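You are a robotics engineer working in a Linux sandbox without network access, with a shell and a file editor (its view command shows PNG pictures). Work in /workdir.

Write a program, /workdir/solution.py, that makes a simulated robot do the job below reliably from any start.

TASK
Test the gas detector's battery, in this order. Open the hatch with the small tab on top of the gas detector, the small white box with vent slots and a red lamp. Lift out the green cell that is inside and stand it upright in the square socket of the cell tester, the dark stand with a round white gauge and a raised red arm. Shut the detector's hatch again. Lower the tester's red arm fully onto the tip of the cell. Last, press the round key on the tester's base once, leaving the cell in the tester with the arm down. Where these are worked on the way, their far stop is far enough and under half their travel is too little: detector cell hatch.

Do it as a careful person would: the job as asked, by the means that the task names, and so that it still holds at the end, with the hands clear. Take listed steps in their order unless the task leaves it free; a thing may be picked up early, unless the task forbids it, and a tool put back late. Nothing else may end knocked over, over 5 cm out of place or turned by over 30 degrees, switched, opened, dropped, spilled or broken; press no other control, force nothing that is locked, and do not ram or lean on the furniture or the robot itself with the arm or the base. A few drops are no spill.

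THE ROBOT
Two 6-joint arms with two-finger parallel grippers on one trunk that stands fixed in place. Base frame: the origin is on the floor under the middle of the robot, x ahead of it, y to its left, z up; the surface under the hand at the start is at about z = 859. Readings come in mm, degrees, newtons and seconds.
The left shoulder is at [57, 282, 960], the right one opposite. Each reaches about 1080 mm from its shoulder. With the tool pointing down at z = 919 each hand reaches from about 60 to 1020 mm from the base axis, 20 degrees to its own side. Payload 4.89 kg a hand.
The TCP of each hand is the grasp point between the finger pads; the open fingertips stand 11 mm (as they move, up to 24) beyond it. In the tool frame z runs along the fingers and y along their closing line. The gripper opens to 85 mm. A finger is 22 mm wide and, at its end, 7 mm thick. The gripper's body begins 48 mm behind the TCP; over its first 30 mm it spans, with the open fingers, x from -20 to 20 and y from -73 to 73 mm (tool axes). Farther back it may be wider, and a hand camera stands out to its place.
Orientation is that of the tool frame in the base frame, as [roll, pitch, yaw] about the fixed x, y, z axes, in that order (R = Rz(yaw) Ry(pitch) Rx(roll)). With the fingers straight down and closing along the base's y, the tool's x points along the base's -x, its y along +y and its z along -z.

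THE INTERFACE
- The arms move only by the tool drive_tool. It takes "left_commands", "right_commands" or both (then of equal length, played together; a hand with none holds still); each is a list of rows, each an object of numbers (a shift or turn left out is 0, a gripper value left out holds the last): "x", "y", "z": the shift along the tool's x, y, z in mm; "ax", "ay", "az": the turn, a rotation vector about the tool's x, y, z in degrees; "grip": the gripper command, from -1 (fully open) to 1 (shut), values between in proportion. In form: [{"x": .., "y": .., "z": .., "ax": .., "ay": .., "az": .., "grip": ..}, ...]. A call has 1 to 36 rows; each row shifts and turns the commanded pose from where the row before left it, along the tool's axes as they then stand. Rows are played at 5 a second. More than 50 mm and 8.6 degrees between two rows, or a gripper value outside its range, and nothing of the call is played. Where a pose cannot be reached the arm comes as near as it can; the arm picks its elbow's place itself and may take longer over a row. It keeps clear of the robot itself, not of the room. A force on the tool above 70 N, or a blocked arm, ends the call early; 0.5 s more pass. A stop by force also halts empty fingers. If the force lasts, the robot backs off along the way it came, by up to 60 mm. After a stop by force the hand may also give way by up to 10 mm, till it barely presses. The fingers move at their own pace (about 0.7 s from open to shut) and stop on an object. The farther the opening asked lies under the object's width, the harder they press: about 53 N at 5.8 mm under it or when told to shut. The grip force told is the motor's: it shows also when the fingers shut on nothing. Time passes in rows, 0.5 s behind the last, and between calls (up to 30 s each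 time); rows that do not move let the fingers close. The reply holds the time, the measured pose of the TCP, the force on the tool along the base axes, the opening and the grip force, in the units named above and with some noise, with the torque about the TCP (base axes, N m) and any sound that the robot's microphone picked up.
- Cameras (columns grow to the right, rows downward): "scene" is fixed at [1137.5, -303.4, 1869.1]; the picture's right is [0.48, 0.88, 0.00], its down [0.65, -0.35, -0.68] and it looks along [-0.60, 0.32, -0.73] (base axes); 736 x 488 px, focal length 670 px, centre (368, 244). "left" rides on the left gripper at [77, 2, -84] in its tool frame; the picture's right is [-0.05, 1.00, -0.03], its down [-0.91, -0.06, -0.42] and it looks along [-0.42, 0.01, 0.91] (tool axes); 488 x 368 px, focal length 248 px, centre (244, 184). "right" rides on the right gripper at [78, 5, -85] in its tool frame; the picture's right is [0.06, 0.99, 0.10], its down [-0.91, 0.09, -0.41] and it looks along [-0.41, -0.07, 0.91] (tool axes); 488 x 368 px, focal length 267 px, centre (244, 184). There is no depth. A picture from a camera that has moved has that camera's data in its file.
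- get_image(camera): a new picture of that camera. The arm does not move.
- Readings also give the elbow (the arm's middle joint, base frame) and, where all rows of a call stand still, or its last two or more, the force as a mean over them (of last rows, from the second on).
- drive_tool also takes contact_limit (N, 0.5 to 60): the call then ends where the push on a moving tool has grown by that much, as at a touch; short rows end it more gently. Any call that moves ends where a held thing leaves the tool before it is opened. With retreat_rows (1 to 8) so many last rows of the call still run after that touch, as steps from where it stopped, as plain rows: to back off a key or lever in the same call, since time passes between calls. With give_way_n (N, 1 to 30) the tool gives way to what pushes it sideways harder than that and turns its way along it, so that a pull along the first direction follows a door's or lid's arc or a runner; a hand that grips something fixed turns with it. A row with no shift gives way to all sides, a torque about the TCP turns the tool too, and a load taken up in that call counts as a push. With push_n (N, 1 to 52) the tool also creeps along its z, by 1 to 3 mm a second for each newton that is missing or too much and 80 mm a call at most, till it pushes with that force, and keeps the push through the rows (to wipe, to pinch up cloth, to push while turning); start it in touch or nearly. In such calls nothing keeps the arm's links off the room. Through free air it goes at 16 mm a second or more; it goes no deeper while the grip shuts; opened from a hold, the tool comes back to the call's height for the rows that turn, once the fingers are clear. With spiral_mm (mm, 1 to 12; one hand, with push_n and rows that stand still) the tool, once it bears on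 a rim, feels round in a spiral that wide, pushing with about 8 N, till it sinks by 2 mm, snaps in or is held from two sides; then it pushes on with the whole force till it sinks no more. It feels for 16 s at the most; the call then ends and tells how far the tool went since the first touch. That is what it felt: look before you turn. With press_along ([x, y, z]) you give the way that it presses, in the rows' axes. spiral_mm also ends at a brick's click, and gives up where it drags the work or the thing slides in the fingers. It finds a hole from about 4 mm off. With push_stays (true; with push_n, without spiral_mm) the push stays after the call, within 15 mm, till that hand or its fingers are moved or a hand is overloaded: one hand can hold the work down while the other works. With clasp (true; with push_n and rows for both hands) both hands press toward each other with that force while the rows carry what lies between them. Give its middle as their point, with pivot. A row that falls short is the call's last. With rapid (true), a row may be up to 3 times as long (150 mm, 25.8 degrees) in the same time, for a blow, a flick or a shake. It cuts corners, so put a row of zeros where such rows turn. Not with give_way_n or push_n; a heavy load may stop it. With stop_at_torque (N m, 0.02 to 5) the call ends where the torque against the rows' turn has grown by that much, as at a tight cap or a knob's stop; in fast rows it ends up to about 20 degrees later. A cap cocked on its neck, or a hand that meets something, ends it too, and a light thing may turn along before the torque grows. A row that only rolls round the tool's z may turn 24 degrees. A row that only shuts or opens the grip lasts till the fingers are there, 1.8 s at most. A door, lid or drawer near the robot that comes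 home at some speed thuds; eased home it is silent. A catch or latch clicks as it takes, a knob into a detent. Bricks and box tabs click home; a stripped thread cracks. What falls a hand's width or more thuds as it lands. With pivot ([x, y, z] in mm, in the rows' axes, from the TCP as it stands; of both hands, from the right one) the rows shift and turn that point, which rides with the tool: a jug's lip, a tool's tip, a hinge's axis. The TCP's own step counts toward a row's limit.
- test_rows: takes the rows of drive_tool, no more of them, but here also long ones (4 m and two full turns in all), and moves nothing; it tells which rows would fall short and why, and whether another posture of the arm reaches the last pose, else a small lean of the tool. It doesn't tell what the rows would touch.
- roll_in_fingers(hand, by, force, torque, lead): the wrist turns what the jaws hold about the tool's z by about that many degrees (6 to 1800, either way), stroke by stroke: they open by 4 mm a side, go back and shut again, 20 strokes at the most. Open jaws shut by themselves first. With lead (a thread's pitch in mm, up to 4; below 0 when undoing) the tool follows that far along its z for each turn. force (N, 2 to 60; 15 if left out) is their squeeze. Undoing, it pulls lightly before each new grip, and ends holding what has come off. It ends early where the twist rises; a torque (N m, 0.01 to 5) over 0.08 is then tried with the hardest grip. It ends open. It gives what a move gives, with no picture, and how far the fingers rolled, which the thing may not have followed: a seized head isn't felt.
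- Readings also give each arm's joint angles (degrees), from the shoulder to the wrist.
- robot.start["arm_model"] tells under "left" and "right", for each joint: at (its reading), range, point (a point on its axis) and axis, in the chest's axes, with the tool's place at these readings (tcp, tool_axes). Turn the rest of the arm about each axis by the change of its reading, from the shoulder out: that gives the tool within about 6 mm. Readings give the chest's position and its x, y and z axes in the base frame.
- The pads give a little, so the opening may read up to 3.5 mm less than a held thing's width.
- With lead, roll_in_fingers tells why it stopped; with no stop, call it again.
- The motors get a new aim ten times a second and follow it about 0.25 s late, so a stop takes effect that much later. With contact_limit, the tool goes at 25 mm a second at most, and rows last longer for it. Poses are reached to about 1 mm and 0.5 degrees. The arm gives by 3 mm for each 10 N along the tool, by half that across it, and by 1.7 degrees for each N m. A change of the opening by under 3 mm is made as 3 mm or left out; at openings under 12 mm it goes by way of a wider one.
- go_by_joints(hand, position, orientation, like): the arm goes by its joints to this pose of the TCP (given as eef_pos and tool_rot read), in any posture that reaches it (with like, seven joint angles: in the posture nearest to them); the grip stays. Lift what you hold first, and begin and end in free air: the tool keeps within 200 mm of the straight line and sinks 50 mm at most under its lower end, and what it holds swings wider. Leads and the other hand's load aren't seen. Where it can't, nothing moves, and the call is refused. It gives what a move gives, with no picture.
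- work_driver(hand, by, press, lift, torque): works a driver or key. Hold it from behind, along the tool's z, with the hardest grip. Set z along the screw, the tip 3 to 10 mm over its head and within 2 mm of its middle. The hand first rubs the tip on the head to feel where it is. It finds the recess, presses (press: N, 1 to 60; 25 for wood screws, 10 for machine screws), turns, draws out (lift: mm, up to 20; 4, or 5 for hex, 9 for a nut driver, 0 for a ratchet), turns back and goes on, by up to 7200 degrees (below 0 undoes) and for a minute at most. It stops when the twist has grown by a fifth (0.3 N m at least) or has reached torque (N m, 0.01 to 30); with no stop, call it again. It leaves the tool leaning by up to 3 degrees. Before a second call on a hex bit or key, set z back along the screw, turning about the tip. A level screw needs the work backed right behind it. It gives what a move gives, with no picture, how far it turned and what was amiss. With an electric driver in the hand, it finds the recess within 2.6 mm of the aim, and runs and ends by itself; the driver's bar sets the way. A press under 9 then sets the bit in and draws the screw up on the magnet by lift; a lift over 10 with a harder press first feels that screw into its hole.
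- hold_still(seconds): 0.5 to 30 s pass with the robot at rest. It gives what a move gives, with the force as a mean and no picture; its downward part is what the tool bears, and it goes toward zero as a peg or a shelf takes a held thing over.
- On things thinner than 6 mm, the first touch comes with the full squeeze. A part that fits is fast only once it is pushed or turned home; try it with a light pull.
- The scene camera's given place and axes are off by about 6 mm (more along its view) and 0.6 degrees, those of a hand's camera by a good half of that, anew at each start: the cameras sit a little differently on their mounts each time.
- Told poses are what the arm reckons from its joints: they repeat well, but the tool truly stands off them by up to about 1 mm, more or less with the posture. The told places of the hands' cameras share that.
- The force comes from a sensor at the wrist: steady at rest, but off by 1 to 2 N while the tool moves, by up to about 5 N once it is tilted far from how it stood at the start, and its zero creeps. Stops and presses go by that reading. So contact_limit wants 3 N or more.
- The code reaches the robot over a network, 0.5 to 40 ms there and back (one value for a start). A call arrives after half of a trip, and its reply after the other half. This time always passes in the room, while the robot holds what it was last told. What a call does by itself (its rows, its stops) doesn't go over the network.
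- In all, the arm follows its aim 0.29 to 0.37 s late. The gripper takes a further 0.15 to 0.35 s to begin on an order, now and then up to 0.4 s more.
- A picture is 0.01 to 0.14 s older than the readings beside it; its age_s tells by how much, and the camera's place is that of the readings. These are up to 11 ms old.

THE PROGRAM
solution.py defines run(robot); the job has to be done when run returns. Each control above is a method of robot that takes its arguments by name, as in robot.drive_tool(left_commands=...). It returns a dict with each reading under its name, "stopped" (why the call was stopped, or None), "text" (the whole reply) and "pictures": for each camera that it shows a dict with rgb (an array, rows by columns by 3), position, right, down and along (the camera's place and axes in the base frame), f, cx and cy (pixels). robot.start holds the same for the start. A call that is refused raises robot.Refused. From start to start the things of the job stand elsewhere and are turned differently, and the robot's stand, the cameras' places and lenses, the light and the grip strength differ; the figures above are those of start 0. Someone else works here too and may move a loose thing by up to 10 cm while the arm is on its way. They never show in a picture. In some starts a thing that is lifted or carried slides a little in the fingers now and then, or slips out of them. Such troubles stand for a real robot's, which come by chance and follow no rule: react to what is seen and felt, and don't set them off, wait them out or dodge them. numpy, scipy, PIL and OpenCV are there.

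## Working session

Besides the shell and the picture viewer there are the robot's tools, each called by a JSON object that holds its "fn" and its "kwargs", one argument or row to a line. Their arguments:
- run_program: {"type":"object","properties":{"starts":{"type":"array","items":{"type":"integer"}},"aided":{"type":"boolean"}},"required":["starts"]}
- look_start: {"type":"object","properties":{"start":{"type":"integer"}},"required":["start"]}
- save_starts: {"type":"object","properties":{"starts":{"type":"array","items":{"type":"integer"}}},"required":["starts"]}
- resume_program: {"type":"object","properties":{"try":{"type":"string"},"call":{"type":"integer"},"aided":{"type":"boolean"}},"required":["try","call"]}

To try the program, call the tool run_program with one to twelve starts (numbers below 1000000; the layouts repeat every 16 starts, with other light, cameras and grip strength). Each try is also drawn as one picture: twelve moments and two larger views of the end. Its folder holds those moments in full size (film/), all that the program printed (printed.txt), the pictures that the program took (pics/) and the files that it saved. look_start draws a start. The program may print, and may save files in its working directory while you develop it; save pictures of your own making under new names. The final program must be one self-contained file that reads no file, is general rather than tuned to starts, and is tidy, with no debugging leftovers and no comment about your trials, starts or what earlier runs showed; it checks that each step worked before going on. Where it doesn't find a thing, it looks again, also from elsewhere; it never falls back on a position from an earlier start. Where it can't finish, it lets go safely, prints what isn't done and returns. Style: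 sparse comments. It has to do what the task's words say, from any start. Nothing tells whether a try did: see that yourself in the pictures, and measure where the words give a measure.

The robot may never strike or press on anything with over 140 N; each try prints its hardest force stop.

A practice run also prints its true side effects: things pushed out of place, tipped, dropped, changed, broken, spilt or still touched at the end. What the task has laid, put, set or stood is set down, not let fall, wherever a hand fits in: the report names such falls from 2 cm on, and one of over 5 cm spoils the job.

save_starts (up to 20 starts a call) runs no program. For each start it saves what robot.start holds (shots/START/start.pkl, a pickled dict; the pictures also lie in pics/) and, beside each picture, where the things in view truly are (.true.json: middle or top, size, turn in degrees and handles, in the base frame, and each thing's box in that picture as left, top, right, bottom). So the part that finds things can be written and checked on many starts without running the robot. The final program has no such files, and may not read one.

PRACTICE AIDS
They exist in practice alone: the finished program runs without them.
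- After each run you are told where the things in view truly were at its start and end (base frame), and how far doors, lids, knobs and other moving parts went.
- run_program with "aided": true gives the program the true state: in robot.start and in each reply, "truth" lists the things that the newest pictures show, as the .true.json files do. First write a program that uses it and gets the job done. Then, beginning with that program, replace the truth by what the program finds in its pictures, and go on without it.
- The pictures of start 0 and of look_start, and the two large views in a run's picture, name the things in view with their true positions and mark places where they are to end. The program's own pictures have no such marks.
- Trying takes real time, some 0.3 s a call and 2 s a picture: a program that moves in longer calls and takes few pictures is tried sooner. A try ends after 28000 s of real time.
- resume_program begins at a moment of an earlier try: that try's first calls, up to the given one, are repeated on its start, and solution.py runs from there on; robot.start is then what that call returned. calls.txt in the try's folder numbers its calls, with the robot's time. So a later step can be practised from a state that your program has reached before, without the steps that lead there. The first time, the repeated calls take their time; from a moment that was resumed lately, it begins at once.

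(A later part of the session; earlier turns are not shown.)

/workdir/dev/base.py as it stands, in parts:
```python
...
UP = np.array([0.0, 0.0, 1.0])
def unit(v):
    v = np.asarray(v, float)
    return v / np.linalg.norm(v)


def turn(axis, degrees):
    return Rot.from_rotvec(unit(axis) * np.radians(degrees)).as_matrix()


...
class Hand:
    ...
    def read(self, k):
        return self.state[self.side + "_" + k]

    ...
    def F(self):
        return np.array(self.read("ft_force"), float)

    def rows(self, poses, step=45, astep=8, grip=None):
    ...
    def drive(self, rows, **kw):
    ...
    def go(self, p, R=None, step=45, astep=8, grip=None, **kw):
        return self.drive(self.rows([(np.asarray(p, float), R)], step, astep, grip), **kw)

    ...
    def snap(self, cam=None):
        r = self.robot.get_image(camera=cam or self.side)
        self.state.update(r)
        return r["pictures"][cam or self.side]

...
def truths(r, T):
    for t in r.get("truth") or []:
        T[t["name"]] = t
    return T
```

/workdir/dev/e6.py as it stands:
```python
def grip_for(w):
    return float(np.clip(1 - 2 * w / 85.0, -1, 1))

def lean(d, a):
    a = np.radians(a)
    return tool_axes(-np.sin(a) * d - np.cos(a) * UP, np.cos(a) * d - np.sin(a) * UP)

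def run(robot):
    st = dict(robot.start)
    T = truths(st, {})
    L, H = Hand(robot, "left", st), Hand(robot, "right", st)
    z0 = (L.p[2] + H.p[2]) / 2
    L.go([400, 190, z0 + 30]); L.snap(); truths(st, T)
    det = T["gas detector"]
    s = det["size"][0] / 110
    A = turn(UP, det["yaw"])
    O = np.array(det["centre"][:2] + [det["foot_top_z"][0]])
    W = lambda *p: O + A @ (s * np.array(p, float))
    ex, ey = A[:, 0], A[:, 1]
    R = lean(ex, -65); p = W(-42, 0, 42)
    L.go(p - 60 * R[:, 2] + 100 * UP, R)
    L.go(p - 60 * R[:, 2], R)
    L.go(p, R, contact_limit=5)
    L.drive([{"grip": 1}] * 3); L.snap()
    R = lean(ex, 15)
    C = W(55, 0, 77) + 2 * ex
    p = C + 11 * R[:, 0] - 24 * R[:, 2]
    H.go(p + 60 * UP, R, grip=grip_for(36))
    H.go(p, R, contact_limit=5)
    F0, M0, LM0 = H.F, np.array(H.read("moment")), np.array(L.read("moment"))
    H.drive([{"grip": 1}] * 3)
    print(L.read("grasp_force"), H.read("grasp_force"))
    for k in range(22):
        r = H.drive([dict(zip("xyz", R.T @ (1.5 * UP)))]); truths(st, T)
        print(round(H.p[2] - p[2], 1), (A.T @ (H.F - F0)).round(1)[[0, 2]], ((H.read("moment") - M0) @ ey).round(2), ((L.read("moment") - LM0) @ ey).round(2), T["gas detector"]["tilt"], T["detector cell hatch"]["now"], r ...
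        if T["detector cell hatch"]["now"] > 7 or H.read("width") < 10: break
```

{"fn": "run_program", "kwargs": {
  "starts": [15,4],
  "aided": true
}}

```text
start 15: the program ran to its end; ended at 39 s after 32 calls; force stops 0; side effects: detector is still touched; detector hatch is still touched; picture: runs/010_start15/film.png
truly, at the start (base frame, mm): detector cell hatch middle [436.0, 124.0, 944.0], turned to -0.0 degrees (shut 0.0, open 130.0); tester bay top [474.0, -30.0, 887.0], turned -79.0 degrees; tester contact arm middle [466.0, 7.0, 958.0], turned to 111.8 degrees (shut 0.0, open 120.0); cell test key middle [483.0, -76.0, 891.0], slid to -0.0 (shut 0.0, open 3.0); detector test key middle [451.0, 179.0, 956.0], slid to -0.0 (shut 0.0, open 3.0); cell tester middle [500.0, -43.0, 919.0], turned -79.0 degrees; door key card middle [579.0, -347.0, 875.0], turned -89.0 degrees; gas detector middle [446.0, 159.0, 913.0], turned -105.0 degrees; door key card middle [640.0, -346.0, 875.0], turned -85.0 degrees; ink pad middle [642.0, 205.0, 879.0], turned -85.0 degrees; cleaned stamp middle [562.0, 121.0, 906.0], turned -92.0 degrees; door key card middle [701.0, -344.0, 875.0], turned -87.0 degrees; changeover card middle [586.0, 24.0, 874.0], turned -84.0 degrees; wrapped lavender soap middle [585.0, -444.0, 882.0], turned -87.0 degrees; wrapped lavender soap middle [642.0, -442.0, 882.0], turned -85.0 degrees; guest shower gel bottle middle [587.0, -502.0, 915.0], turned -88.0 degrees
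truly, at the end (base frame, mm): detector cell hatch middle [437.0, 126.0, 960.0], turned to 0.1 degrees (shut 0.0, open 130.0); rechargeable cell middle [438.0, 131.0, 940.0], turned 75.0 degrees; tester bay top [474.0, -30.0, 887.0], turned -79.0 degrees; tester contact arm middle [466.0, 7.0, 958.0], turned to 111.8 degrees (shut 0.0, open 120.0); cell test key middle [483.0, -76.0, 891.0], slid to -0.0 (shut 0.0, open 3.0); gas detector middle [445.0, 155.0, 923.0], turned -105.0 degrees; detector test key middle [452.0, 182.0, 962.0], slid to -0.0 (shut 0.0, open 3.0); cleaned stamp middle [562.0, 121.0, 906.0], turned -92.0 degrees; cell tester middle [500.0, -43.0, 919.0], turned -79.0 degrees; ink pad middle [642.0, 205.0, 879.0], turned -85.0 degrees; changeover card middle [586.0, 24.0, 874.0], turned -84.0 degrees
truly, parts that move: detector cell hatch turns from 0 (shut) to 130 (open) degrees: -0 at the start, -0 to 0.1 on the way, 0.1 at the end; tester contact arm turns from 0 (shut) to 120 (open) degrees: 111.8 at the start, 111.8 to 111.8 on the way, 111.8 at the end; cell test key slides from 0 (shut) to 3 (open) mm: -0 at the start, -0 to -0 on the way, -0 at the end; detector test key slides from 0 (shut) to 3 (open) mm: -0 at the start, -0 to -0 on the way, -0 at the end
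41.5 42.5
0.9 [-0.2 -1.4] 0.06 -0.26 0 0.0  18.8 | 1.6 [-3.  -5.1] -0.15 -0.16 0 0.0  18.8 | 2.8 [-3.9 -6.6] -0.19 -0.23 1 0.0  18.8 | 3.2 [-0.8 -5.9] 0.03 -0.46 1 0.0  18.8 | 4.2 [-2.6 -8.2] -0.19 -0.34 1 0.0  18.8 | 5.2 [ -3.2 -10.2] 0.01 -0.87 2 0.1  18.8 | 6.4 [ -3.5 -10.9] 0.02 -0.89 2 0.1  18.8 | 7.1 [ -5.5 -11.9] -0.01 -0.83 3 0.1  18.8 | 7.9 [ -6.6 -13.3] -0.23 -0.7 3 0.1  18.8 | 8.9 [ -6.9 -15.1] -0.17 -0.98 3 0.1  18.8 | 9.4 [ -7.5 -16.6] -0.22 -1.06 4 0.1  18.8 | 10.5 [ -7.9 -17.1] -0.26 -1.05 4 0.1  18.8 | 12.0 [ -9.5 -18.4] -0.24 -1.09 5 0.1  18.8 | 13.1 [-10.4 -19.4] -0.22 -1.08 6 0.1  18.8 | 14.1 [-10.7 -19.7] -0.24 -1.12 7 0.1  18.8 | 14.6 [-12.6 -21.2] -0.2 -1.09 7 0.1  18.8 | 16.1 [-13.5 -22.7] -0.13 -1.0 8 0.1  18.8 | 16.7 [-14.8 -23.4] -0.18 -1.04 8 0.1  18.8 | 17.8 [-15.7 -24.8] -0.15 -1.11 9 0.1  18.8 | 18.9 [-16.1 -25.7] -0.12 -1.1 9 0.1  18.8 | 19.9 [-17.  -26.1] -0.14 -1.1 10 0.1  18.8 | 20.6 [-18.6 -27.3] -0.14 -1.14 10 0.1  18.8 |

start 4: the program ran to its end; ended at 30 s after 22 calls; force stops 0; side effects: detector is still touched; detector hatch is still touched; picture: runs/010_start4/film.png
truly, at the start (base frame, mm): detector cell hatch middle [427.0, 141.0, 978.0], turned to -0.0 degrees (shut 0.0, open 130.0); tester bay top [446.0, -27.0, 914.0], turned -70.0 degrees; tester contact arm middle [430.0, 16.0, 992.0], turned to 120.0 degrees (shut 0.0, open 120.0); cell test key middle [464.0, -76.0, 918.0], slid to -0.0 (shut 0.0, open 3.0); detector test key middle [438.0, 204.0, 991.0], slid to -0.0 (shut 0.0, open 3.0); gas detector middle [434.0, 181.0, 943.0], turned -100.0 degrees; cell tester middle [478.0, -37.0, 949.0], turned -70.0 degrees; cleaned stamp middle [554.0, 148.0, 935.0], turned -92.0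 degrees; ink pad middle [644.0, 242.0, 906.0], turned -85.0 degrees; changeover card middle [582.0, 40.0, 900.0], turned -84.0 degrees
truly, at the end (base frame, mm): detector cell hatch middle [427.0, 141.0, 988.0], turned to 13.5 degrees (shut 0.0, open 130.0); rechargeable cell middle [428.0, 150.0, 960.0], turned 80.0 degrees; tester bay top [446.0, -27.0, 914.0], turned -70.0 degrees; tester contact arm middle [430.0, 16.0, 992.0], turned to 120.0 degrees (shut 0.0, open 120.0); cell test key middle [464.0, -76.0, 918.0], slid to -0.0 (shut 0.0, open 3.0); gas detector middle [434.0, 181.0, 945.0], turned -100.0 degrees; detector test key middle [438.0, 205.0, 992.0], slid to -0.0 (shut 0.0, open 3.0); cleaned stamp middle [554.0, 148.0, 935.0], turned -92.0 degrees; cell tester middle [478.0, -37.0, 949.0], turned -70.0 degrees; ink pad middle [644.0, 242.0, 906.0], turned -85.0 degrees; changeover card middle [582.0, 40.0, 900.0], turned -84.0 degrees
truly, parts that move: detector cell hatch turns from 0 (shut) to 130 (open) degrees: -0 at the start, -0 to 13.5 on the way, 13.5 at the end; tester contact arm turns from 0 (shut) to 120 (open) degrees: 120 at the start, 120 to 120 on the way, 120 at the end; cell test key slides from 0 (shut) to 3 (open) mm: -0 at the start, -0 to -0 on the way, -0 at the end; detector test key slides from 0 (shut) to 3 (open) mm: -0 at the start, -0 to -0 on the way, -0 at the end
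45.1 45.7
0.4 [ 1.3 -1.3] 0.15 -0.33 0 0.1  20.9 | 1.4 [-2.7 -5.4] -0.19 -0.12 1 0.0  20.9 | 2.6 [ 0.7 -5.1] -0.0 -0.62 1 0.1  20.9 | 3.6 [-2.2 -7.9] -0.12 -0.69 1 0.2  20.9 | 4.5 [ 0.  -8.9] -0.07 -0.84 2 0.2  20.9 | 4.9 [ -2.4 -11.1] -0.26 -0.72 2 0.2  20.9 | 5.6 [ -3.5 -12.9] -0.33 -0.86 2 0.2  20.9 | 7.0 [ -3.  -13.6] -0.3 -0.95 3 0.2  20.9 | 7.8 [ -4.6 -14.5] -0.33 -0.94 3 0.2  20.9 | 8.7 [ -6.2 -16. ] -0.28 -1.02 3 0.3  20.9 | 9.8 [ -6.8 -16.5] -0.25 -1.01 4 0.4  20.9 | 16.2 [-4.7 -6.3] -0.16 0.03 2 13.5  20.9 |
```

```bash
cd /workdir; python3 - <<'E'
s=open('dev/e6.py').read()
a=s.index("    R = lean(ex, -65)")
s=s[:a]+'''    R = lean(ex, -68); p = W(-55, 0, 0) + 28 * UP + 14 * ex
    L.go(p - 60 * R[:, 2] + 100 * UP, R, grip=grip_for(50 * s + 6))
    L.go(p - 60 * R[:, 2], R)
    L.go(p, R, contact_limit=5); L.snap()
    for k in range(16, 44, 3):
        L.go(p + (k - 14) * ex, R); truths(st, T)
        d = (np.array(T["gas detector"]["centre"]) - det["centre"]) @ ex
        print(k, round(d, 1), end="; ")
        if d > 1.5: break
    L.drive([{"grip": 1}] * 3); L.snap(); truths(st, T)
    O[:2] = T["gas detector"]["centre"][:2]
    print("depth", (L.p - W(-55, 0, 0)) @ ex, L.read("width") / s)
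    R = lean(ex, 15)
    C = W(55, 0, 77) + 2 * ex
    p = C + 11 * R[:, 0] - 24 * R[:, 2]
    H.go(p + 60 * UP, R, grip=grip_for(36))
    H.go(p, R, contact_limit=5)
    F0, M0, LM0 = H.F, np.array(H.read("moment")), np.array(L.read("moment"))
    H.drive([{"grip": 1}] * 3)
    print(L.read("grasp_force"), H.read("grasp_force"))
    for k in range(18):
        r = H.drive([dict(zip("xyz", H.R.T @ (3 * unit(1.3 * UP + ex))), ay=0.6)]); truths(st, T)
        print((A.T @ (H.F - F0)).round()[[0, 2]], ((L.read("moment") - LM0) @ ey).round(1), T["gas detector"]["tilt"], T["detector cell hatch"]["now"], r.get("heard", ""), r["stopped"] or "", end="| ")
        if T["detector cell hatch"]["now"] > 7 or H.read("width") < 10 or r["stopped"]: break
    print(H.read("width"), H.read("tool_rot")); L.snap(); H.snap()
'''
open('dev/e7.py','w').write(s)
E
cat dev/base.py dev/e7.py > solution.py
```

```text
(no output)
```

{"fn": "run_program", "kwargs": {
  "starts": [15,31,1],
  "aided": true
}}

```text
start 15: the program ran to its end; ended at 40 s after 36 calls; force stops 0; side effects: detector is still touched; picture: runs/011_start15/film.png
truly, at the start (base frame, mm): detector cell hatch middle [436.0, 124.0, 944.0], turned to -0.0 degrees (shut 0.0, open 130.0); tester bay top [474.0, -30.0, 887.0], turned -79.0 degrees; tester contact arm middle [466.0, 7.0, 958.0], turned to 111.8 degrees (shut 0.0, open 120.0); cell test key middle [483.0, -76.0, 891.0], slid to -0.0 (shut 0.0, open 3.0); detector test key middle [451.0, 179.0, 956.0], slid to -0.0 (shut 0.0, open 3.0); cell tester middle [500.0, -43.0, 919.0], turned -79.0 degrees; door key card middle [579.0, -347.0, 875.0], turned -89.0 degrees; gas detector middle [446.0, 159.0, 913.0], turned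 -105.0 degrees; door key card middle [640.0, -346.0, 875.0], turned -85.0 degrees; ink pad middle [642.0, 205.0, 879.0], turned -85.0 degrees; cleaned stamp middle [562.0, 121.0, 906.0], turned -92.0 degrees; door key card middle [701.0, -344.0, 875.0], turned -87.0 degrees; changeover card middle [586.0, 24.0, 874.0], turned -84.0 degrees; wrapped lavender soap middle [585.0, -444.0, 882.0], turned -87.0 degrees; wrapped lavender soap middle [642.0, -442.0, 882.0], turned -85.0 degrees; guest shower gel bottle middle [587.0, -502.0, 915.0], turned -88.0 degrees
truly, at the end (base frame, mm): detector cell hatch middle [434.0, 115.0, 950.0], turned to -0.0 degrees (shut 0.0, open 130.0); rechargeable cell middle [436.0, 122.0, 932.0], turned 75.0 degrees; tester bay top [474.0, -30.0, 887.0], turned -79.0 degrees; tester contact arm middle [466.0, 7.0, 958.0], turned to 111.8 degrees (shut 0.0, open 120.0); cell test key middle [483.0, -76.0, 891.0], slid to -0.0 (shut 0.0, open 3.0); gas detector middle [443.0, 149.0, 917.0], turned -105.0 degrees; detector test key middle [449.0, 171.0, 959.0], slid to -0.0 (shut 0.0, open 3.0); cleaned stamp middle [562.0, 121.0, 906.0], turned -92.0 degrees; cell tester middle [500.0, -43.0, 919.0], turned -79.0 degrees; ink pad middle [642.0, 205.0, 879.0], turned -85.0 degrees; changeover card middle [586.0, 24.0, 874.0], turned -84.0 degrees; shampoo drawer middle [496.0, 32.0, 720.0], slid to 0.0 (shut 0.0, open 346.0); soaps drawer middle [487.0, 32.0, 506.0], slid to 0.0 (shut 0.0, open 346.0)
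truly, parts that move: detector cell hatch turns from 0 (shut) to 130 (open) degrees: -0 at the start, -0 to 0.3 on the way, -0 at the end; tester contact arm turns from 0 (shut) to 120 (open) degrees: 111.8 at the start, 111.8 to 111.8 on the way, 111.8 at the end; cell test key slides from 0 (shut) to 3 (open) mm: -0 at the start, -0 to -0 on the way, -0 at the end; detector test key slides from 0 (shut) to 3 (open) mm: -0 at the start, -0 to -0 on the way, -0 at the end; shampoo drawer slides from 0 (shut) to 346 (open) mm: 0 at the start, 0 to 0 on the way, 0 at the end; soaps drawer slides from 0 (shut) to 346 (open) mm: 0 at the start, 0 to 0 on the way, 0 at the end
16 0.0; 19 0.0; 22 0.0; 25 0.0; 28 0.0; 31 3.2; depth 28.35517599411814 56.81553398058252
37.7 42.7
[-4. -3.] -0.1 0 0.0  | [-7. -7.] -0.3 0 0.0  | [-12. -11.] -0.2 0 0.1  | [-15. -13.] -0.5 1 0.1  | [-19. -15.] -0.1 2 0.1  | [-15. -11.] -0.1 4 0.1  | [-19. -15.] -0.1 4 0.1  | [-22. -17.] -0.4 4 0.1  | [-28. -21.] -0.0 4 0.1  | [-31. -25.] -0.1 5 0.1  | [-35. -28.] -0.5 5 0.2  | [-38. -31.] -0.4 5 0.2  | [-42. -34.] -0.5 5 0.2  | [-41. -35.] -0.6 5 0.2  | [-45. -38.] -0.6 6 0.3  | [-48. -40.] -0.6 6 0.3  | STOP stopped in row 1 (right hand): the held thing left the tool; the commanded pose is now the measured one [-1. -1.] 0.1 4 -0.0  stopped in row 1 (right hand): the held thing left the tool; the commanded pose is now the measured one| 0.0 [179.8, 5.1, -105.0]

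start 31: the program ran to its end; ended at 27 s after 22 calls; force stops 0; side effects: detector is still touched; detector hatch is still touched; picture: runs/011_start31/film.png
truly, at the start (base frame, mm): detector cell hatch middle [436.0, 124.0, 944.0], turned to -0.0 degrees (shut 0.0, open 130.0); tester bay top [474.0, -30.0, 887.0], turned -79.0 degrees; tester contact arm middle [466.0, 7.0, 958.0], turned to 111.8 degrees (shut 0.0, open 120.0); cell test key middle [483.0, -76.0, 891.0], slid to -0.0 (shut 0.0, open 3.0); detector test key middle [451.0, 179.0, 956.0], slid to -0.0 (shut 0.0, open 3.0); gas detector middle [446.0, 159.0, 913.0], turned -105.0 degrees; cell tester middle [500.0, -43.0, 919.0], turned -79.0 degrees; cleaned stamp middle [562.0, 121.0, 906.0], turned -92.0 degrees; ink pad middle [642.0, 205.0, 879.0], turned -85.0 degrees; changeover card middle [586.0, 24.0, 874.0], turned -84.0 degrees; door key card middle [579.0, -347.0, 875.0], turned -89.0 degrees; door key card middle [640.0, -346.0, 875.0], turned -85.0 degrees; door key card middle [701.0, -344.0, 875.0], turned -87.0 degrees; charger contact bar middle [850.0, -103.0, 940.0], turned to -0.0 degrees (shut 0.0, open 110.0); wrapped lavender soap middle [585.0, -444.0, 882.0], turned -87.0 degrees; wrapped lavender soap middle [642.0, -442.0, 882.0], turned -85.0 degrees
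truly, at the end (base frame, mm): detector cell hatch middle [435.0, 116.0, 948.0], turned to 7.1 degrees (shut 0.0, open 130.0); rechargeable cell middle [437.0, 125.0, 926.0], turned 75.0 degrees; tester bay top [474.0, -30.0, 887.0], turned -79.0 degrees; tester contact arm middle [466.0, 7.0, 958.0], turned to 111.8 degrees (shut 0.0, open 120.0); gas detector middle [445.0, 153.0, 914.0], turned -105.0 degrees; detector test key middle [450.0, 172.0, 957.0], slid to -0.0 (shut 0.0, open 3.0); cleaned stamp middle [562.0, 121.0, 906.0], turned -92.0 degrees; cell tester middle [500.0, -43.0, 919.0], turned -79.0 degrees; ink pad middle [642.0, 205.0, 879.0], turned -85.0 degrees; changeover card middle [586.0, 24.0, 874.0], turned -84.0 degrees; soaps drawer middle [487.0, 32.0, 506.0], slid to 0.0 (shut 0.0, open 346.0)
truly, parts that move: detector cell hatch turns from 0 (shut) to 130 (open) degrees: -0 at the start, -0 to 7.1 on the way, 7.1 at the end; tester contact arm turns from 0 (shut) to 120 (open) degrees: 111.8 at the start, 111.8 to 111.8 on the way, 111.8 at the end; cell test key slides from 0 (shut) to 3 (open) mm: -0 at the start, -0 to -0 on the way, -0 at the end; detector test key slides from 0 (shut) to 3 (open) mm: -0 at the start, -0 to -0 on the way, -0 at the end; charger contact bar turns from 0 (shut) to 110 (open) degrees: -0 at the start, -0 to -0 on the way, -0 at the end; soaps drawer slides from 0 (shut) to 346 (open) mm: 0 at the start, 0 to 0 on the way, 0 at the end
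16 0.0; 19 0.0; 22 0.0; 25 0.0; 28 0.0; 31 3.2; depth 28.522479254865715 56.922330097087375
33.8 37.2
[-4. -4.] -0.0 0 0.5  | [-7. -3.] 0.2 0 4.6  | [-10.  -4.] 0.2 0 7.1  | 18.9 [180.0, 13.3, -104.9]

start 1: the program ran to its end; ended at 40 s after 32 calls; force stops 0; side effects: detector is still touched; detector hatch is still touched; picture: runs/011_start1/film.png
truly, at the start (base frame, mm): detector cell hatch middle [471.0, 124.0, 957.0], turned to -0.0 degrees (shut 0.0, open 130.0); tester bay top [486.0, -28.0, 895.0], turned -108.0 degrees; tester contact arm middle [499.0, 15.0, 971.0], turned to 120.0 degrees (shut 0.0, open 120.0); cell test key middle [470.0, -77.0, 898.0], slid to -0.0 (shut 0.0, open 3.0); cell tester middle [505.0, -55.0, 929.0], turned -108.0 degrees; ink pad middle [684.0, 215.0, 886.0], turned -86.0 degrees; gas detector middle [459.0, 163.0, 923.0], turned -72.0 degrees; cleaned stamp middle [589.0, 124.0, 915.0], turned -93.0 degrees; door key card middle [595.0, -391.0, 881.0], turned -91.0 degrees; changeover card middle [614.0, 17.0, 880.0], turned -85.0 degrees; door key card middle [662.0, -391.0, 881.0], turned -87.0 degrees; door key card middle [734.0, -391.0, 881.0], turned -89.0 degrees; wrapped lavender soap middle [597.0, -498.0, 889.0], turned -88.0 degrees; wrapped lavender soap middle [663.0, -497.0, 905.0], turned -87.0 degrees
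truly, at the end (base frame, mm): detector cell hatch middle [475.0, 104.0, 972.0], turned to 23.0 degrees (shut 0.0, open 130.0); rechargeable cell middle [472.0, 116.0, 940.0], turned 106.0 degrees; tester bay top [486.0, -28.0, 895.0], turned -108.0 degrees; tester contact arm middle [499.0, 15.0, 971.0], turned to 120.0 degrees (shut 0.0, open 120.0); cell test key middle [470.0, -77.0, 898.0], slid to -0.0 (shut 0.0, open 3.0); gas detector middle [463.0, 146.0, 928.0], turned -74.0 degrees; detector test key middle [457.0, 166.0, 977.0], slid to -0.0 (shut 0.0, open 3.0); cleaned stamp middle [589.0, 124.0, 915.0], turned -93.0 degrees; cell tester middle [505.0, -55.0, 929.0], turned -108.0 degrees; changeover card middle [614.0, 17.0, 880.0], turned -85.0 degrees; ink pad middle [684.0, 215.0, 886.0], turned -86.0 degrees; shampoo drawer middle [510.0, 28.0, 722.0], slid to 0.0 (shut 0.0, open 398.0); soaps drawer middle [499.0, 28.0, 502.0], slid to 0.0 (shut 0.0, open 398.0)
truly, parts that move: detector cell hatch turns from 0 (shut) to 130 (open) degrees: -0 at the start, -0 to 23 on the way, 23 at the end; tester contact arm turns from 0 (shut) to 120 (open) degrees: 120 at the start, 120 to 120 on the way, 120 at the end; cell test key slides from 0 (shut) to 3 (open) mm: -0 at the start, -0 to -0 on the way, -0 at the end; detector test key slides from 0 (shut) to 3 (open) mm: -0 at the start, -0 to -0 on the way, -0 at the end; shampoo drawer slides from 0 (shut) to 398 (open) mm: 0 at the start, 0 to 0 on the way, 0 at the end; soaps drawer slides from 0 (shut) to 398 (open) mm: 0 at the start, 0 to 0 on the way, 0 at the end
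16 0.0; 19 0.0; 22 0.0; 25 0.0; 28 1.0; 31 4.1; depth 27.020259535535075 55.292035398230084
60.3 66.3
[-1. -1.] 0.1 0 -0.0  | [-5. -7.] -0.6 0 0.1  | [-10.  -7.] 0.9 0 0.0  | [-15. -13.] -0.3 0 0.2  | [-19. -15.] 0.2 1 0.0  | [-20. -18.] -0.8 1 0.2  | [-26. -21.] 0.2 1 0.1  | [-28. -21.] 0.1 2 0.1  | [-31. -24.] -0.5 2 0.2  | [-33. -25.] 0.0 3 0.2  | [-36. -26.] 0.2 3 0.1  | [-41. -30.] 0.3 4 0.2  | [-35. -17.] 1.3 3 23.0  | 20.9 [179.5, 8.0, -72.2]
```

```bash
cd /workdir; python3 - <<'E'
s=open('dev/e6.py').read()
a=s.index("    R = lean(ex, -65)")
s=s[:a]+'''    R = lean(-ex, 40)
    p = W(7, 0, 84) - 11 * R[:, 0] - 24 * R[:, 2]
    L.go(p + 80 * UP, R, grip=grip_for(28)); L.snap()
    L.go(p + 8 * UP, R)
    LF0 = L.F
    L.go(p - 5 * UP, R, step=2, contact_limit=5); print("touch", L.p - p); L.snap()
    d = turn(UP, -72) @ ex
    R = lean(-d, -70)
    sy = np.sign(R[:, 1] @ -ex)
    C = W(55, 0, 78) + 2 * ex - 7 * UP
    p = C - R @ [11, 8 * sy, 24]
    print(robot.test_rows(right_commands=H.rows([(p + 100 * UP + 40 * d, R), (p + 40 * d, R), (p, R)], 400, 90))["text"])
    H.go(p + 100 * UP + 40 * d, R, grip=1)
    H.go(p + 40 * d, R); H.snap()
    H.go(p, R, contact_limit=5); H.snap(); H.snap("scene"); print(H.p - p, H.read("joint angles"))
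    F0 = H.F
    for k in range(22):
        lrow = dict(zip("xyz", L.R.T @ (-2.0 * UP + 0.8 * ex))) if k != 1 else {}
        hrow = dict(zip("xyz", H.R.T @ (1.5 * UP + 0.2 * ex)))
        r = robot.drive_tool(left_commands=[lrow], right_commands=[hrow]); st.update(r); truths(st, T)
        print((A.T @ (H.F - F0)).round(), (A.T @ (L.F - LF0)).round(), T["gas detector"]["tilt"], T["detector cell hatch"]["now"], r.get("heard", ""), r["stopped"] or "", end="| ")
        if T["detector cell hatch"]["now"] > 7 or r["stopped"]: break
    print(H.read("width"), L.read("width")); L.snap(); H.snap(); H.snap("scene")
'''
open('dev/e8.py','w').write(s)
E
cat dev/base.py dev/e8.py > solution.py
```

```text
(no output)
```

{"fn": "run_program", "kwargs": {
  "starts": [15],
  "aided": true
}}

```text
start 15: the program ran to its end; ended at 29 s after 31 calls; force stops 1, the hardest at 72 N; side effects: detector is still touched; picture: runs/012_start15/film.png
truly, at the start (base frame, mm): detector cell hatch middle [436.0, 124.0, 944.0], turned to -0.0 degrees (shut 0.0, open 130.0); tester bay top [474.0, -30.0, 887.0], turned -79.0 degrees; tester contact arm middle [466.0, 7.0, 958.0], turned to 111.8 degrees (shut 0.0, open 120.0); cell test key middle [483.0, -76.0, 891.0], slid to -0.0 (shut 0.0, open 3.0); detector test key middle [451.0, 179.0, 956.0], slid to -0.0 (shut 0.0, open 3.0); cell tester middle [500.0, -43.0, 919.0], turned -79.0 degrees; door key card middle [579.0, -347.0, 875.0], turned -89.0 degrees; gas detector middle [446.0, 159.0, 913.0], turned -105.0 degrees; door key card middle [640.0, -346.0, 875.0], turned -85.0 degrees; ink pad middle [642.0, 205.0, 879.0], turned -85.0 degrees; cleaned stamp middle [562.0, 121.0, 906.0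], turned -92.0 degrees; door key card middle [701.0, -344.0, 875.0], turned -87.0 degrees; changeover card middle [586.0, 24.0, 874.0], turned -84.0 degrees; wrapped lavender soap middle [585.0, -444.0, 882.0], turned -87.0 degrees; wrapped lavender soap middle [642.0, -442.0, 882.0], turned -85.0 degrees; guest shower gel bottle middle [587.0, -502.0, 915.0], turned -88.0 degrees
truly, at the end (base frame, mm): detector cell hatch middle [441.0, 118.0, 944.0], turned to -0.0 degrees (shut 0.0, open 130.0); tester bay top [474.0, -30.0, 887.0], turned -79.0 degrees; tester contact arm middle [466.0, 7.0, 958.0], turned to 111.8 degrees (shut 0.0, open 120.0); cell test key middle [483.0, -76.0, 891.0], slid to -0.0 (shut 0.0, open 3.0); detector test key middle [455.0, 173.0, 956.0], slid to -0.0 (shut 0.0, open 3.0); gas detector middle [450.0, 154.0, 913.0], turned -105.0 degrees; cleaned stamp middle [562.0, 121.0, 906.0], turned -92.0 degrees; changeover card middle [586.0, 24.0, 874.0], turned -84.0 degrees; cell tester middle [500.0, -43.0, 919.0], turned -79.0 degrees; ink pad middle [642.0, 205.0, 879.0], turned -85.0 degrees
truly, parts that move: detector cell hatch turns from 0 (shut) to 130 (open) degrees: -0 at the start, -0 to -0 on the way, -0 at the end; tester contact arm turns from 0 (shut) to 120 (open) degrees: 111.8 at the start, 111.8 to 111.8 on the way, 111.8 at the end; cell test key slides from 0 (shut) to 3 (open) mm: -0 at the start, -0 to -0 on the way, -0 at the end; detector test key slides from 0 (shut) to 3 (open) mm: -0 at the start, -0 to -0 on the way, -0 at the end
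STOP  touch [ 0.38460079 -0.03067571 -0.4102758 ]
right hand would fall short: row 2, 3, 4 (row 2: joint 6 at its end (1 is at the shoulder); short by 61.0 mm and 30.0 degrees; another posture of the arm reaches the last pose)
[-11.99308784 -50.95671947 117.19177175] [53.1, 14.9, 0.0, 128.7, 207.9, 120.0, 175.3]
[0. 0. 0.] [-2.  0.  6.] 0 -0.0  | [-0. -0. -1.] [-1.  0.  6.] 0 -0.0  | [-0.  0. -0.] [-2. -3. 12.] 0 -0.0  | [-0.  0. -1.] [-4. -3. 18.] 0 -0.0  | [-0. -0. -1.] [-4. -4. 24.] 0 -0.0  | [-0.  0. -1.] [-6. -4. 29.] 0 -0.0  | [-0. -1. -1.] [-8. -4. 32.] 0 -0.0  | [-0. -0. -1.] [-8. -4. 37.] 0 -0.0  | [-0. -0. -1.] [-9. -6. 44.] 0 -0.0  | [-0.  0. -0.] [-2. -1. 52.] 0 -0.0  | [-0.  0. -1.] [-4. -2. 55.] 0 -0.0  | [-0.  0. -0.] [-5. -2. 60.] 0 -0.0  | [-0. -0. -1.] [-5. -2. 66.] 0 -0.0  | [-1.  0. -1.] [-1.  1.  5.] 0 -0.0  stopped in row 1 (left hand): the force on the tool passed its limit at 72 N (the readings are from after the stop); the commanded pose is now the measured one| 0.0 25.2
```

```bash
cd /workdir; python3 - <<'E'
s=open('dev/e8.py').read()
s=s.replace("R = lean(-d, -70)","R = lean(d, 65)").replace("[11, 8 * sy, 24]","[-11, 8 * sy, 24]")
s=s.replace("L.R.T @ (-2.0 * UP + 0.8 * ex))) if k != 1 else {}","L.R.T @ (-2.0 * UP + 0.8 * ex))) if k > 1 else {}")
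s=s.replace("r = robot.drive_tool(left_commands=[lrow], right_commands=[hrow]);","r = robot.drive_tool(left_commands=[lrow], right_commands=[hrow]) if L.F[2] < 50 else robot.drive_tool(right_commands=[hrow]);")
s=s.replace('T["gas detector"]["tilt"],','T["gas detector"]["tilt"], (A.T @ (np.array(T["gas detector"]["centre"]) - det["centre"])).round(),')
open('dev/e8.py','w').write(s)
E
cat dev/base.py dev/e8.py > solution.py
```

```text
(no output)
```

{"fn": "run_program", "kwargs": {
  "starts": [15],
  "aided": true
}}

```text
start 15: the program ran to its end; ended at 35 s after 39 calls; force stops 0; side effects: detector is still touched; detector hatch is still touched; picture: runs/013_start15/film.png
truly, at the start (base frame, mm): detector cell hatch middle [436.0, 124.0, 944.0], turned to -0.0 degrees (shut 0.0, open 130.0); tester bay top [474.0, -30.0, 887.0], turned -79.0 degrees; tester contact arm middle [466.0, 7.0, 958.0], turned to 111.8 degrees (shut 0.0, open 120.0); cell test key middle [483.0, -76.0, 891.0], slid to -0.0 (shut 0.0, open 3.0); detector test key middle [451.0, 179.0, 956.0], slid to -0.0 (shut 0.0, open 3.0); cell tester middle [500.0, -43.0, 919.0], turned -79.0 degrees; door key card middle [579.0, -347.0, 875.0], turned -89.0 degrees; gas detector middle [446.0, 159.0, 913.0], turned -105.0 degrees; door key card middle [640.0, -346.0, 875.0], turned -85.0 degrees; ink pad middle [642.0, 205.0, 879.0], turned -85.0 degrees; cleaned stamp middle [562.0, 121.0, 906.0], turned -92.0 degrees; door key card middle [701.0, -344.0, 875.0], turned -87.0 degrees; changeover card middle [586.0, 24.0, 874.0], turned -84.0 degrees; wrapped lavender soap middle [585.0, -444.0, 882.0], turned -87.0 degrees; wrapped lavender soap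 middle [642.0, -442.0, 882.0], turned -85.0 degrees; guest shower gel bottle middle [587.0, -502.0, 915.0], turned -88.0 degrees
truly, at the end (base frame, mm): detector cell hatch middle [439.0, 121.0, 956.0], turned to 0.3 degrees (shut 0.0, open 130.0); tester bay top [474.0, -30.0, 887.0], turned -79.0 degrees; tester contact arm middle [466.0, 7.0, 958.0], turned to 111.8 degrees (shut 0.0, open 120.0); cell test key middle [483.0, -76.0, 891.0], slid to -0.0 (shut 0.0, open 3.0); detector test key middle [454.0, 178.0, 960.0], slid to -0.0 (shut 0.0, open 3.0); gas detector middle [447.0, 152.0, 920.0], turned -105.0 degrees; cleaned stamp middle [562.0, 121.0, 906.0], turned -92.0 degrees; cell tester middle [500.0, -43.0, 919.0], turned -79.0 degrees; changeover card middle [586.0, 24.0, 874.0], turned -84.0 degrees
truly, parts that move: detector cell hatch turns from 0 (shut) to 130 (open) degrees: -0 at the start, -0 to 0.3 on the way, 0.3 at the end; tester contact arm turns from 0 (shut) to 120 (open) degrees: 111.8 at the start, 111.8 to 111.8 on the way, 111.8 at the end; cell test key slides from 0 (shut) to 3 (open) mm: -0 at the start, -0 to -0 on the way, -0 at the end; detector test key slides from 0 (shut) to 3 (open) mm: -0 at the start, -0 to -0 on the way, -0 at the end
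STOP  touch [ 0.48460079 -0.33067571 -0.4102758 ]
every row is in reach
[ 0.59213849 -0.35225294  0.69018374] [60.9, 34.9, 0.0, 115.3, 199.0, 140.0, 33.8]
[ 0.  1. -0.] [ 0. -1.  0.] 0 [0. 0. 0.] -0.0  | [ 0.  0. -2.] [-0. -1.  1.] 0 [1. 0. 0.] 0.0  | [ 1.  0. -5.] [-2. -1.  7.] 0 [1. 0. 1.] 0.0  | [ 2. -0. -8.] [-3. -1. 12.] 1 [2. 1. 1.] 0.1  | [  2.   0. -13.] [-3. -2. 20.] 1 [2. 1. 1.] 0.1  | [  3.   2. -16.] [-6. -4. 27.] 1 [2. 1. 1.] 0.1  | [  2.   2. -20.] [-6. -3. 33.] 1 [2. 1. 2.] 0.1  | [  2.   3. -24.] [-6. -4. 39.] 2 [3. 1. 2.] 0.2  | [  1.   3. -26.] [-6. -4. 44.] 2 [4. 1. 2.] 0.2  | [  4.   3. -29.] [-9. -5. 50.] 2 [4. 1. 2.] 0.2  | [  3.   4. -31.] [-8. -7. 53.] 2 [4. 1. 2.] 0.2  | [  2.   5. -32.] [-7. -7. 53.] 3 [4. 1. 3.] 0.2  | [  2.   5. -33.] [-7. -5. 54.] 3 [5. 2. 3.] 0.2  | [  1.   4. -34.] [-8. -5. 56.] 4 [5. 2. 4.] 0.3  | [  0.   3. -35.] [-8. -4. 58.] 4 [6. 3. 4.] 0.3  | [  2.   4. -36.] [-8. -4. 60.] 6 [6. 3. 5.] 0.3  | [  2.   4. -36.] [-8. -4. 61.] 6 [6. 3. 5.] 0.3  | [  1.   4. -36.] [-8. -4. 62.] 7 [7. 3. 6.] 0.3  | [  0.   4. -37.] [-6. -4. 65.] 7 [7. 3. 7.] 0.3  | [  3.   3. -35.] [-8. -5. 65.] 8 [7. 3. 7.] 0.3  | [  6.   2. -34.] [-11.  -5.  65.] 8 [7. 3. 7.] 0.3  | [  4.   3. -37.] [-11.  -5.  65.] 8 [7. 3. 7.] 0.3  | 0.0 27.7
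```

```bash
cd /workdir; python3 - <<'E'
s=open('dev/e8.py').read()
a=s.index("    R = lean(-ex, 40)"); b=s.index("    d = turn(UP, -72)")
s=s[:a]+'''    R = lean(-ex, 12)
    p = W(-3, 0, 84) - 19 * UP
    L.go(p + 120 * UP, R, grip=grip_for(70)); L.snap()
    L.go(p + 50 * UP, R)
    LF0 = L.F
    L.go(p, R, contact_limit=5); print("touch", L.p - p); L.snap()
    L.drive([{"grip": 1}] * 2); L.snap(); print(L.read("width") / s)
'''+s[b:]
s=s.replace("L.F[2] < 50","L.F[2] < 60").replace("-2.0 * UP + 0.8 * ex","-1.8 * UP + 0.2 * ex").replace("1.5 * UP + 0.2 * ex","1.5 * UP + 0.5 * ex")
open('dev/e9.py','w').write(s)
E
cat dev/base.py dev/e9.py > solution.py
```

```text
(no output)
```

{"fn": "run_program", "kwargs": {
  "starts": [15],
  "aided": true
}}

```text
start 15: the program ran to its end; ended at 39 s after 41 calls; force stops 0; side effects: detector is still touched; picture: runs/014_start15/film.png
truly, at the start (base frame, mm): detector cell hatch middle [436.0, 124.0, 944.0], turned to -0.0 degrees (shut 0.0, open 130.0); tester bay top [474.0, -30.0, 887.0], turned -79.0 degrees; tester contact arm middle [466.0, 7.0, 958.0], turned to 111.8 degrees (shut 0.0, open 120.0); cell test key middle [483.0, -76.0, 891.0], slid to -0.0 (shut 0.0, open 3.0); detector test key middle [451.0, 179.0, 956.0], slid to -0.0 (shut 0.0, open 3.0); cell tester middle [500.0, -43.0, 919.0], turned -79.0 degrees; door key card middle [579.0, -347.0, 875.0], turned -89.0 degrees; gas detector middle [446.0, 159.0, 913.0], turned -105.0 degrees; door key card middle [640.0, -346.0, 875.0], turned -85.0 degrees; ink pad middle [642.0, 205.0, 879.0], turned -85.0 degrees; cleaned stamp middle [562.0, 121.0, 906.0], turned -92.0 degrees; door key card middle [701.0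, -344.0, 875.0], turned -87.0 degrees; changeover card middle [586.0, 24.0, 874.0], turned -84.0 degrees; wrapped lavender soap middle [585.0, -444.0, 882.0], turned -87.0 degrees; wrapped lavender soap middle [642.0, -442.0, 882.0], turned -85.0 degrees; guest shower gel bottle middle [587.0, -502.0, 915.0], turned -88.0 degrees
truly, at the end (base frame, mm): detector cell hatch middle [439.0, 122.0, 944.0], turned to -0.0 degrees (shut 0.0, open 130.0); tester bay top [474.0, -30.0, 887.0], turned -79.0 degrees; tester contact arm middle [466.0, 7.0, 958.0], turned to 111.8 degrees (shut 0.0, open 120.0); cell test key middle [483.0, -76.0, 891.0], slid to -0.0 (shut 0.0, open 3.0); gas detector middle [449.0, 157.0, 913.0], turned -105.0 degrees; detector test key middle [454.0, 177.0, 956.0], slid to -0.0 (shut 0.0, open 3.0); cleaned stamp middle [562.0, 121.0, 906.0], turned -92.0 degrees; cell tester middle [500.0, -43.0, 919.0], turned -79.0 degrees; changeover card middle [586.0, 24.0, 874.0], turned -84.0 degrees; shampoo drawer middle [496.0, 32.0, 720.0], slid to 0.0 (shut 0.0, open 346.0); soaps drawer middle [487.0, 32.0, 506.0], slid to 0.0 (shut 0.0, open 346.0)
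truly, parts that move: detector cell hatch turns from 0 (shut) to 130 (open) degrees: -0 at the start, -0 to 0.2 on the way, -0 at the end; tester contact arm turns from 0 (shut) to 120 (open) degrees: 111.8 at the start, 111.8 to 111.8 on the way, 111.8 at the end; cell test key slides from 0 (shut) to 3 (open) mm: -0 at the start, -0 to -0 on the way, -0 at the end; detector test key slides from 0 (shut) to 3 (open) mm: -0 at the start, -0 to -0 on the way, -0 at the end; shampoo drawer slides from 0 (shut) to 346 (open) mm: 0 at the start, 0 to 0 on the way, 0 at the end; soaps drawer slides from 0 (shut) to 346 (open) mm: 0 at the start, 0 to 0 on the way, 0 at the end
touch [ 0.17295377 -0.21337346  0.04545455]
49.98058252427184
every row is in reach
[-0.30786151  0.14774706 -0.00981626] [61.1, 35.0, 0.0, 115.1, 198.1, 140.5, 34.7]
[ 0.  0. -0.] [ 0. -1.  1.] 0 [0. 0. 0.] -0.0  | [-0. -1. -1.] [0. 0. 0.] 0 [0. 0. 0.] 0.0  | [-1.  0. -5.] [ 0. -1.  7.] 0 [0. 0. 1.] 0.0  | [-1. -0. -7.] [-1. -0.  9.] 0 [1. 0. 1.] 0.0  | [ -2.  -0. -10.] [ 1. -1. 16.] 1 [2. 1. 1.] 0.1  | [ -2.   0. -12.] [ 1. -1. 20.] 1 [2. 1. 1.] 0.1  | [ -2.   0. -16.] [-0. -1. 24.] 1 [2. 1. 1.] 0.1  | [  5.  -1. -14.] [-1.  2. 29.] 1 [1. 2. 1.] 0.1  | [  4.  -2. -17.] [-1.  2. 29.] 1 [1. 2. 1.] 0.1  | [  1.   1. -22.] [-4.  0. 36.] 1 [1. 2. 1.] 0.2  | [-0. -0.  0.] [-5. -3. 40.] 0 [1. 3. 0.] -0.0  | [-0. -0. -0.] [-2. -1. 38.] 0 [1. 3. 0.] -0.0  | [ 0. -0. -0.] [-4. -1. 46.] 0 [1. 3. 0.] -0.0  | [-0.  0. -0.] [-5. -3. 50.] 0 [1. 3. 0.] -0.0  | [ 0.  0. -0.] [-5. -3. 49.] 0 [1. 3. 0.] -0.0  | [-0.  0. -0.] [-5. -2. 54.] 0 [1. 3. 0.] -0.0  | [-0.  0.  0.] [-5. -4. 61.] 0 [1. 3. 0.] -0.0  | [-0.  0. -1.] [-5. -4. 61.] 0 [1. 3. 0.] -0.0  | [ 0.  0. -0.] [-4. -4. 60.] 0 [1. 3. 0.] -0.0  | [-1.  0. -0.]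 [-4. -3. 60.] 0 [1. 3. 0.] -0.0  | [-1.  1. -1.] [-5. -3. 60.] 0 [1. 3. 0.] -0.0  | [-0.  0. -1.] [-4. -3. 60.] 0 [1. 3. 0.] -0.0  | 0.0 46.8
```

```bash
cd /workdir; sed -i 's/1.5 \* UP + 0.5 \* ex/1.5 * UP/; s/L.F\[2\] < 60/L.F[2] < 58/' dev/e9.py; cat dev/base.py dev/e9.py > solution.py
```

```text
(no output)
```

{"fn": "run_program", "kwargs": {
  "starts": [15],
  "aided": true
}}

```text
start 15: the program ran to its end; ended at 37 s after 41 calls; force stops 0; side effects: detector is still touched; picture: runs/015_start15/film.png
truly, at the start (base frame, mm): detector cell hatch middle [436.0, 124.0, 944.0], turned to -0.0 degrees (shut 0.0, open 130.0); tester bay top [474.0, -30.0, 887.0], turned -79.0 degrees; tester contact arm middle [466.0, 7.0, 958.0], turned to 111.8 degrees (shut 0.0, open 120.0); cell test key middle [483.0, -76.0, 891.0], slid to -0.0 (shut 0.0, open 3.0); detector test key middle [451.0, 179.0, 956.0], slid to -0.0 (shut 0.0, open 3.0); cell tester middle [500.0, -43.0, 919.0], turned -79.0 degrees; door key card middle [579.0, -347.0, 875.0], turned -89.0 degrees; gas detector middle [446.0, 159.0, 913.0], turned -105.0 degrees; door key card middle [640.0, -346.0, 875.0], turned -85.0 degrees; ink pad middle [642.0, 205.0, 879.0], turned -85.0 degrees; cleaned stamp middle [562.0, 121.0, 906.0], turned -92.0 degrees; door key card middle [701.0, -344.0, 875.0], turned -87.0 degrees; changeover card middle [586.0, 24.0, 874.0], turned -84.0 degrees; wrapped lavender soap middle [585.0, -444.0, 882.0], turned -87.0 degrees; wrapped lavender soap middle [642.0, -442.0, 882.0], turned -85.0 degrees; guest shower gel bottle middle [587.0, -502.0, 915.0], turned -88.0 degrees
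truly, at the end (base frame, mm): detector cell hatch middle [439.0, 121.0, 944.0], turned to -0.0 degrees (shut 0.0, open 130.0); tester bay top [474.0, -30.0, 887.0], turned -79.0 degrees; tester contact arm middle [466.0, 7.0, 958.0], turned to 111.8 degrees (shut 0.0, open 120.0); cell test key middle [483.0, -76.0, 891.0], slid to -0.0 (shut 0.0, open 3.0); gas detector middle [448.0, 156.0, 914.0], turned -105.0 degrees; detector test key middle [453.0, 176.0, 956.0], slid to -0.0 (shut 0.0, open 3.0); cleaned stamp middle [562.0, 121.0, 906.0], turned -92.0 degrees; cell tester middle [500.0, -43.0, 919.0], turned -79.0 degrees; changeover card middle [586.0, 24.0, 874.0], turned -84.0 degrees; shampoo drawer middle [496.0, 32.0, 720.0], slid to 0.0 (shut 0.0, open 346.0); soaps drawer middle [487.0, 32.0, 506.0], slid to 0.0 (shut 0.0, open 346.0)
truly, parts that move: detector cell hatch turns from 0 (shut) to 130 (open) degrees: -0 at the start, -0 to 0.3 on the way, -0 at the end; tester contact arm turns from 0 (shut) to 120 (open) degrees: 111.8 at the start, 111.8 to 111.8 on the way, 111.8 at the end; cell test key slides from 0 (shut) to 3 (open) mm: -0 at the start, -0 to -0 on the way, -0 at the end; detector test key slides from 0 (shut) to 3 (open) mm: -0 at the start, -0 to -0 on the way, -0 at the end; shampoo drawer slides from 0 (shut) to 346 (open) mm: 0 at the start, 0 to 0 on the way, 0 at the end; soaps drawer slides from 0 (shut) to 346 (open) mm: 0 at the start, 0 to 0 on the way, 0 at the end
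touch [ 0.37295377 -0.31337346  0.04545455]
49.98058252427184
every row is in reach
[-0.10786151  0.44774706  0.39018374] [61.0, 34.8, 0.0, 115.2, 198.3, 140.0, 34.5]
[ 0.  0. -0.] [ 0. -0.  1.] 0 [0. 0. 0.] -0.0  | [ 0.  0. -2.] [ 1. -0.  1.] 0 [0. 0. 0.] 0.0  | [ 0.  0. -6.] [-0. -0.  8.] 0 [-0.  1.  1.] 0.0  | [-0.  1. -8.] [-0. -2. 12.] 1 [-0.  1.  1.] 0.1  | [  2.   0. -14.] [-3. -2. 17.] 1 [1. 1. 1.] 0.1  | [  3.  -0. -17.] [-3. -3. 23.] 1 [0. 2. 2.] 0.1  | [  0.   1. -21.] [-1. -4. 27.] 2 [2. 1. 2.] 0.1  | [ -0.   1. -23.] [-2. -2. 29.] 2 [1. 2. 2.] 0.2  | [ -1.   1. -26.] [-3. -3. 36.] 3 [1. 2. 3.] 0.2  | [ -2.   2. -28.] [-0. -0. 41.] 3 [1. 2. 3.] 0.2  | [ -2.   2. -30.] [-1. -3. 46.] 3 [1. 2. 3.] 0.2  | [ -3.   4. -33.] [-2. -4. 53.] 4 [1. 2. 4.] 0.2  | [ -5.   3. -35.] [-1. -5. 55.] 4 [1. 2. 4.] 0.3  | [ -5.   5. -37.] [-2. -6. 61.] 4 [1. 3. 4.] 0.3  | [ -6.   4. -36.] [-1. -5. 60.] 5 [2. 4. 5.] 0.3  | [ -7.   5. -37.] [ 1. -6. 62.] 6 [2. 4. 5.] 0.3  | [ -7.   5. -38.] [ 1. -6. 62.] 6 [2. 4. 6.] 0.3  | [ -9.   4. -38.] [ 2. -6. 62.] 7 [3. 4. 6.] 0.3  | [ -9.   4. -37.] [ 2. -5. 62.] 8 [3. 4. 7.] 0.3  | [-10.   4. -38.] [ 3. -4. 63.] 8 [3. 4. 7.] 0.3  | [4. 3. 0.] [-1. -1. 25.] 6 [1. 2. 5.] 0.0  | [-0.  0. -0.] [ 5. -5. 44.] 0 [2. 3. 1.] -0.0  | 0.0 47.9
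```

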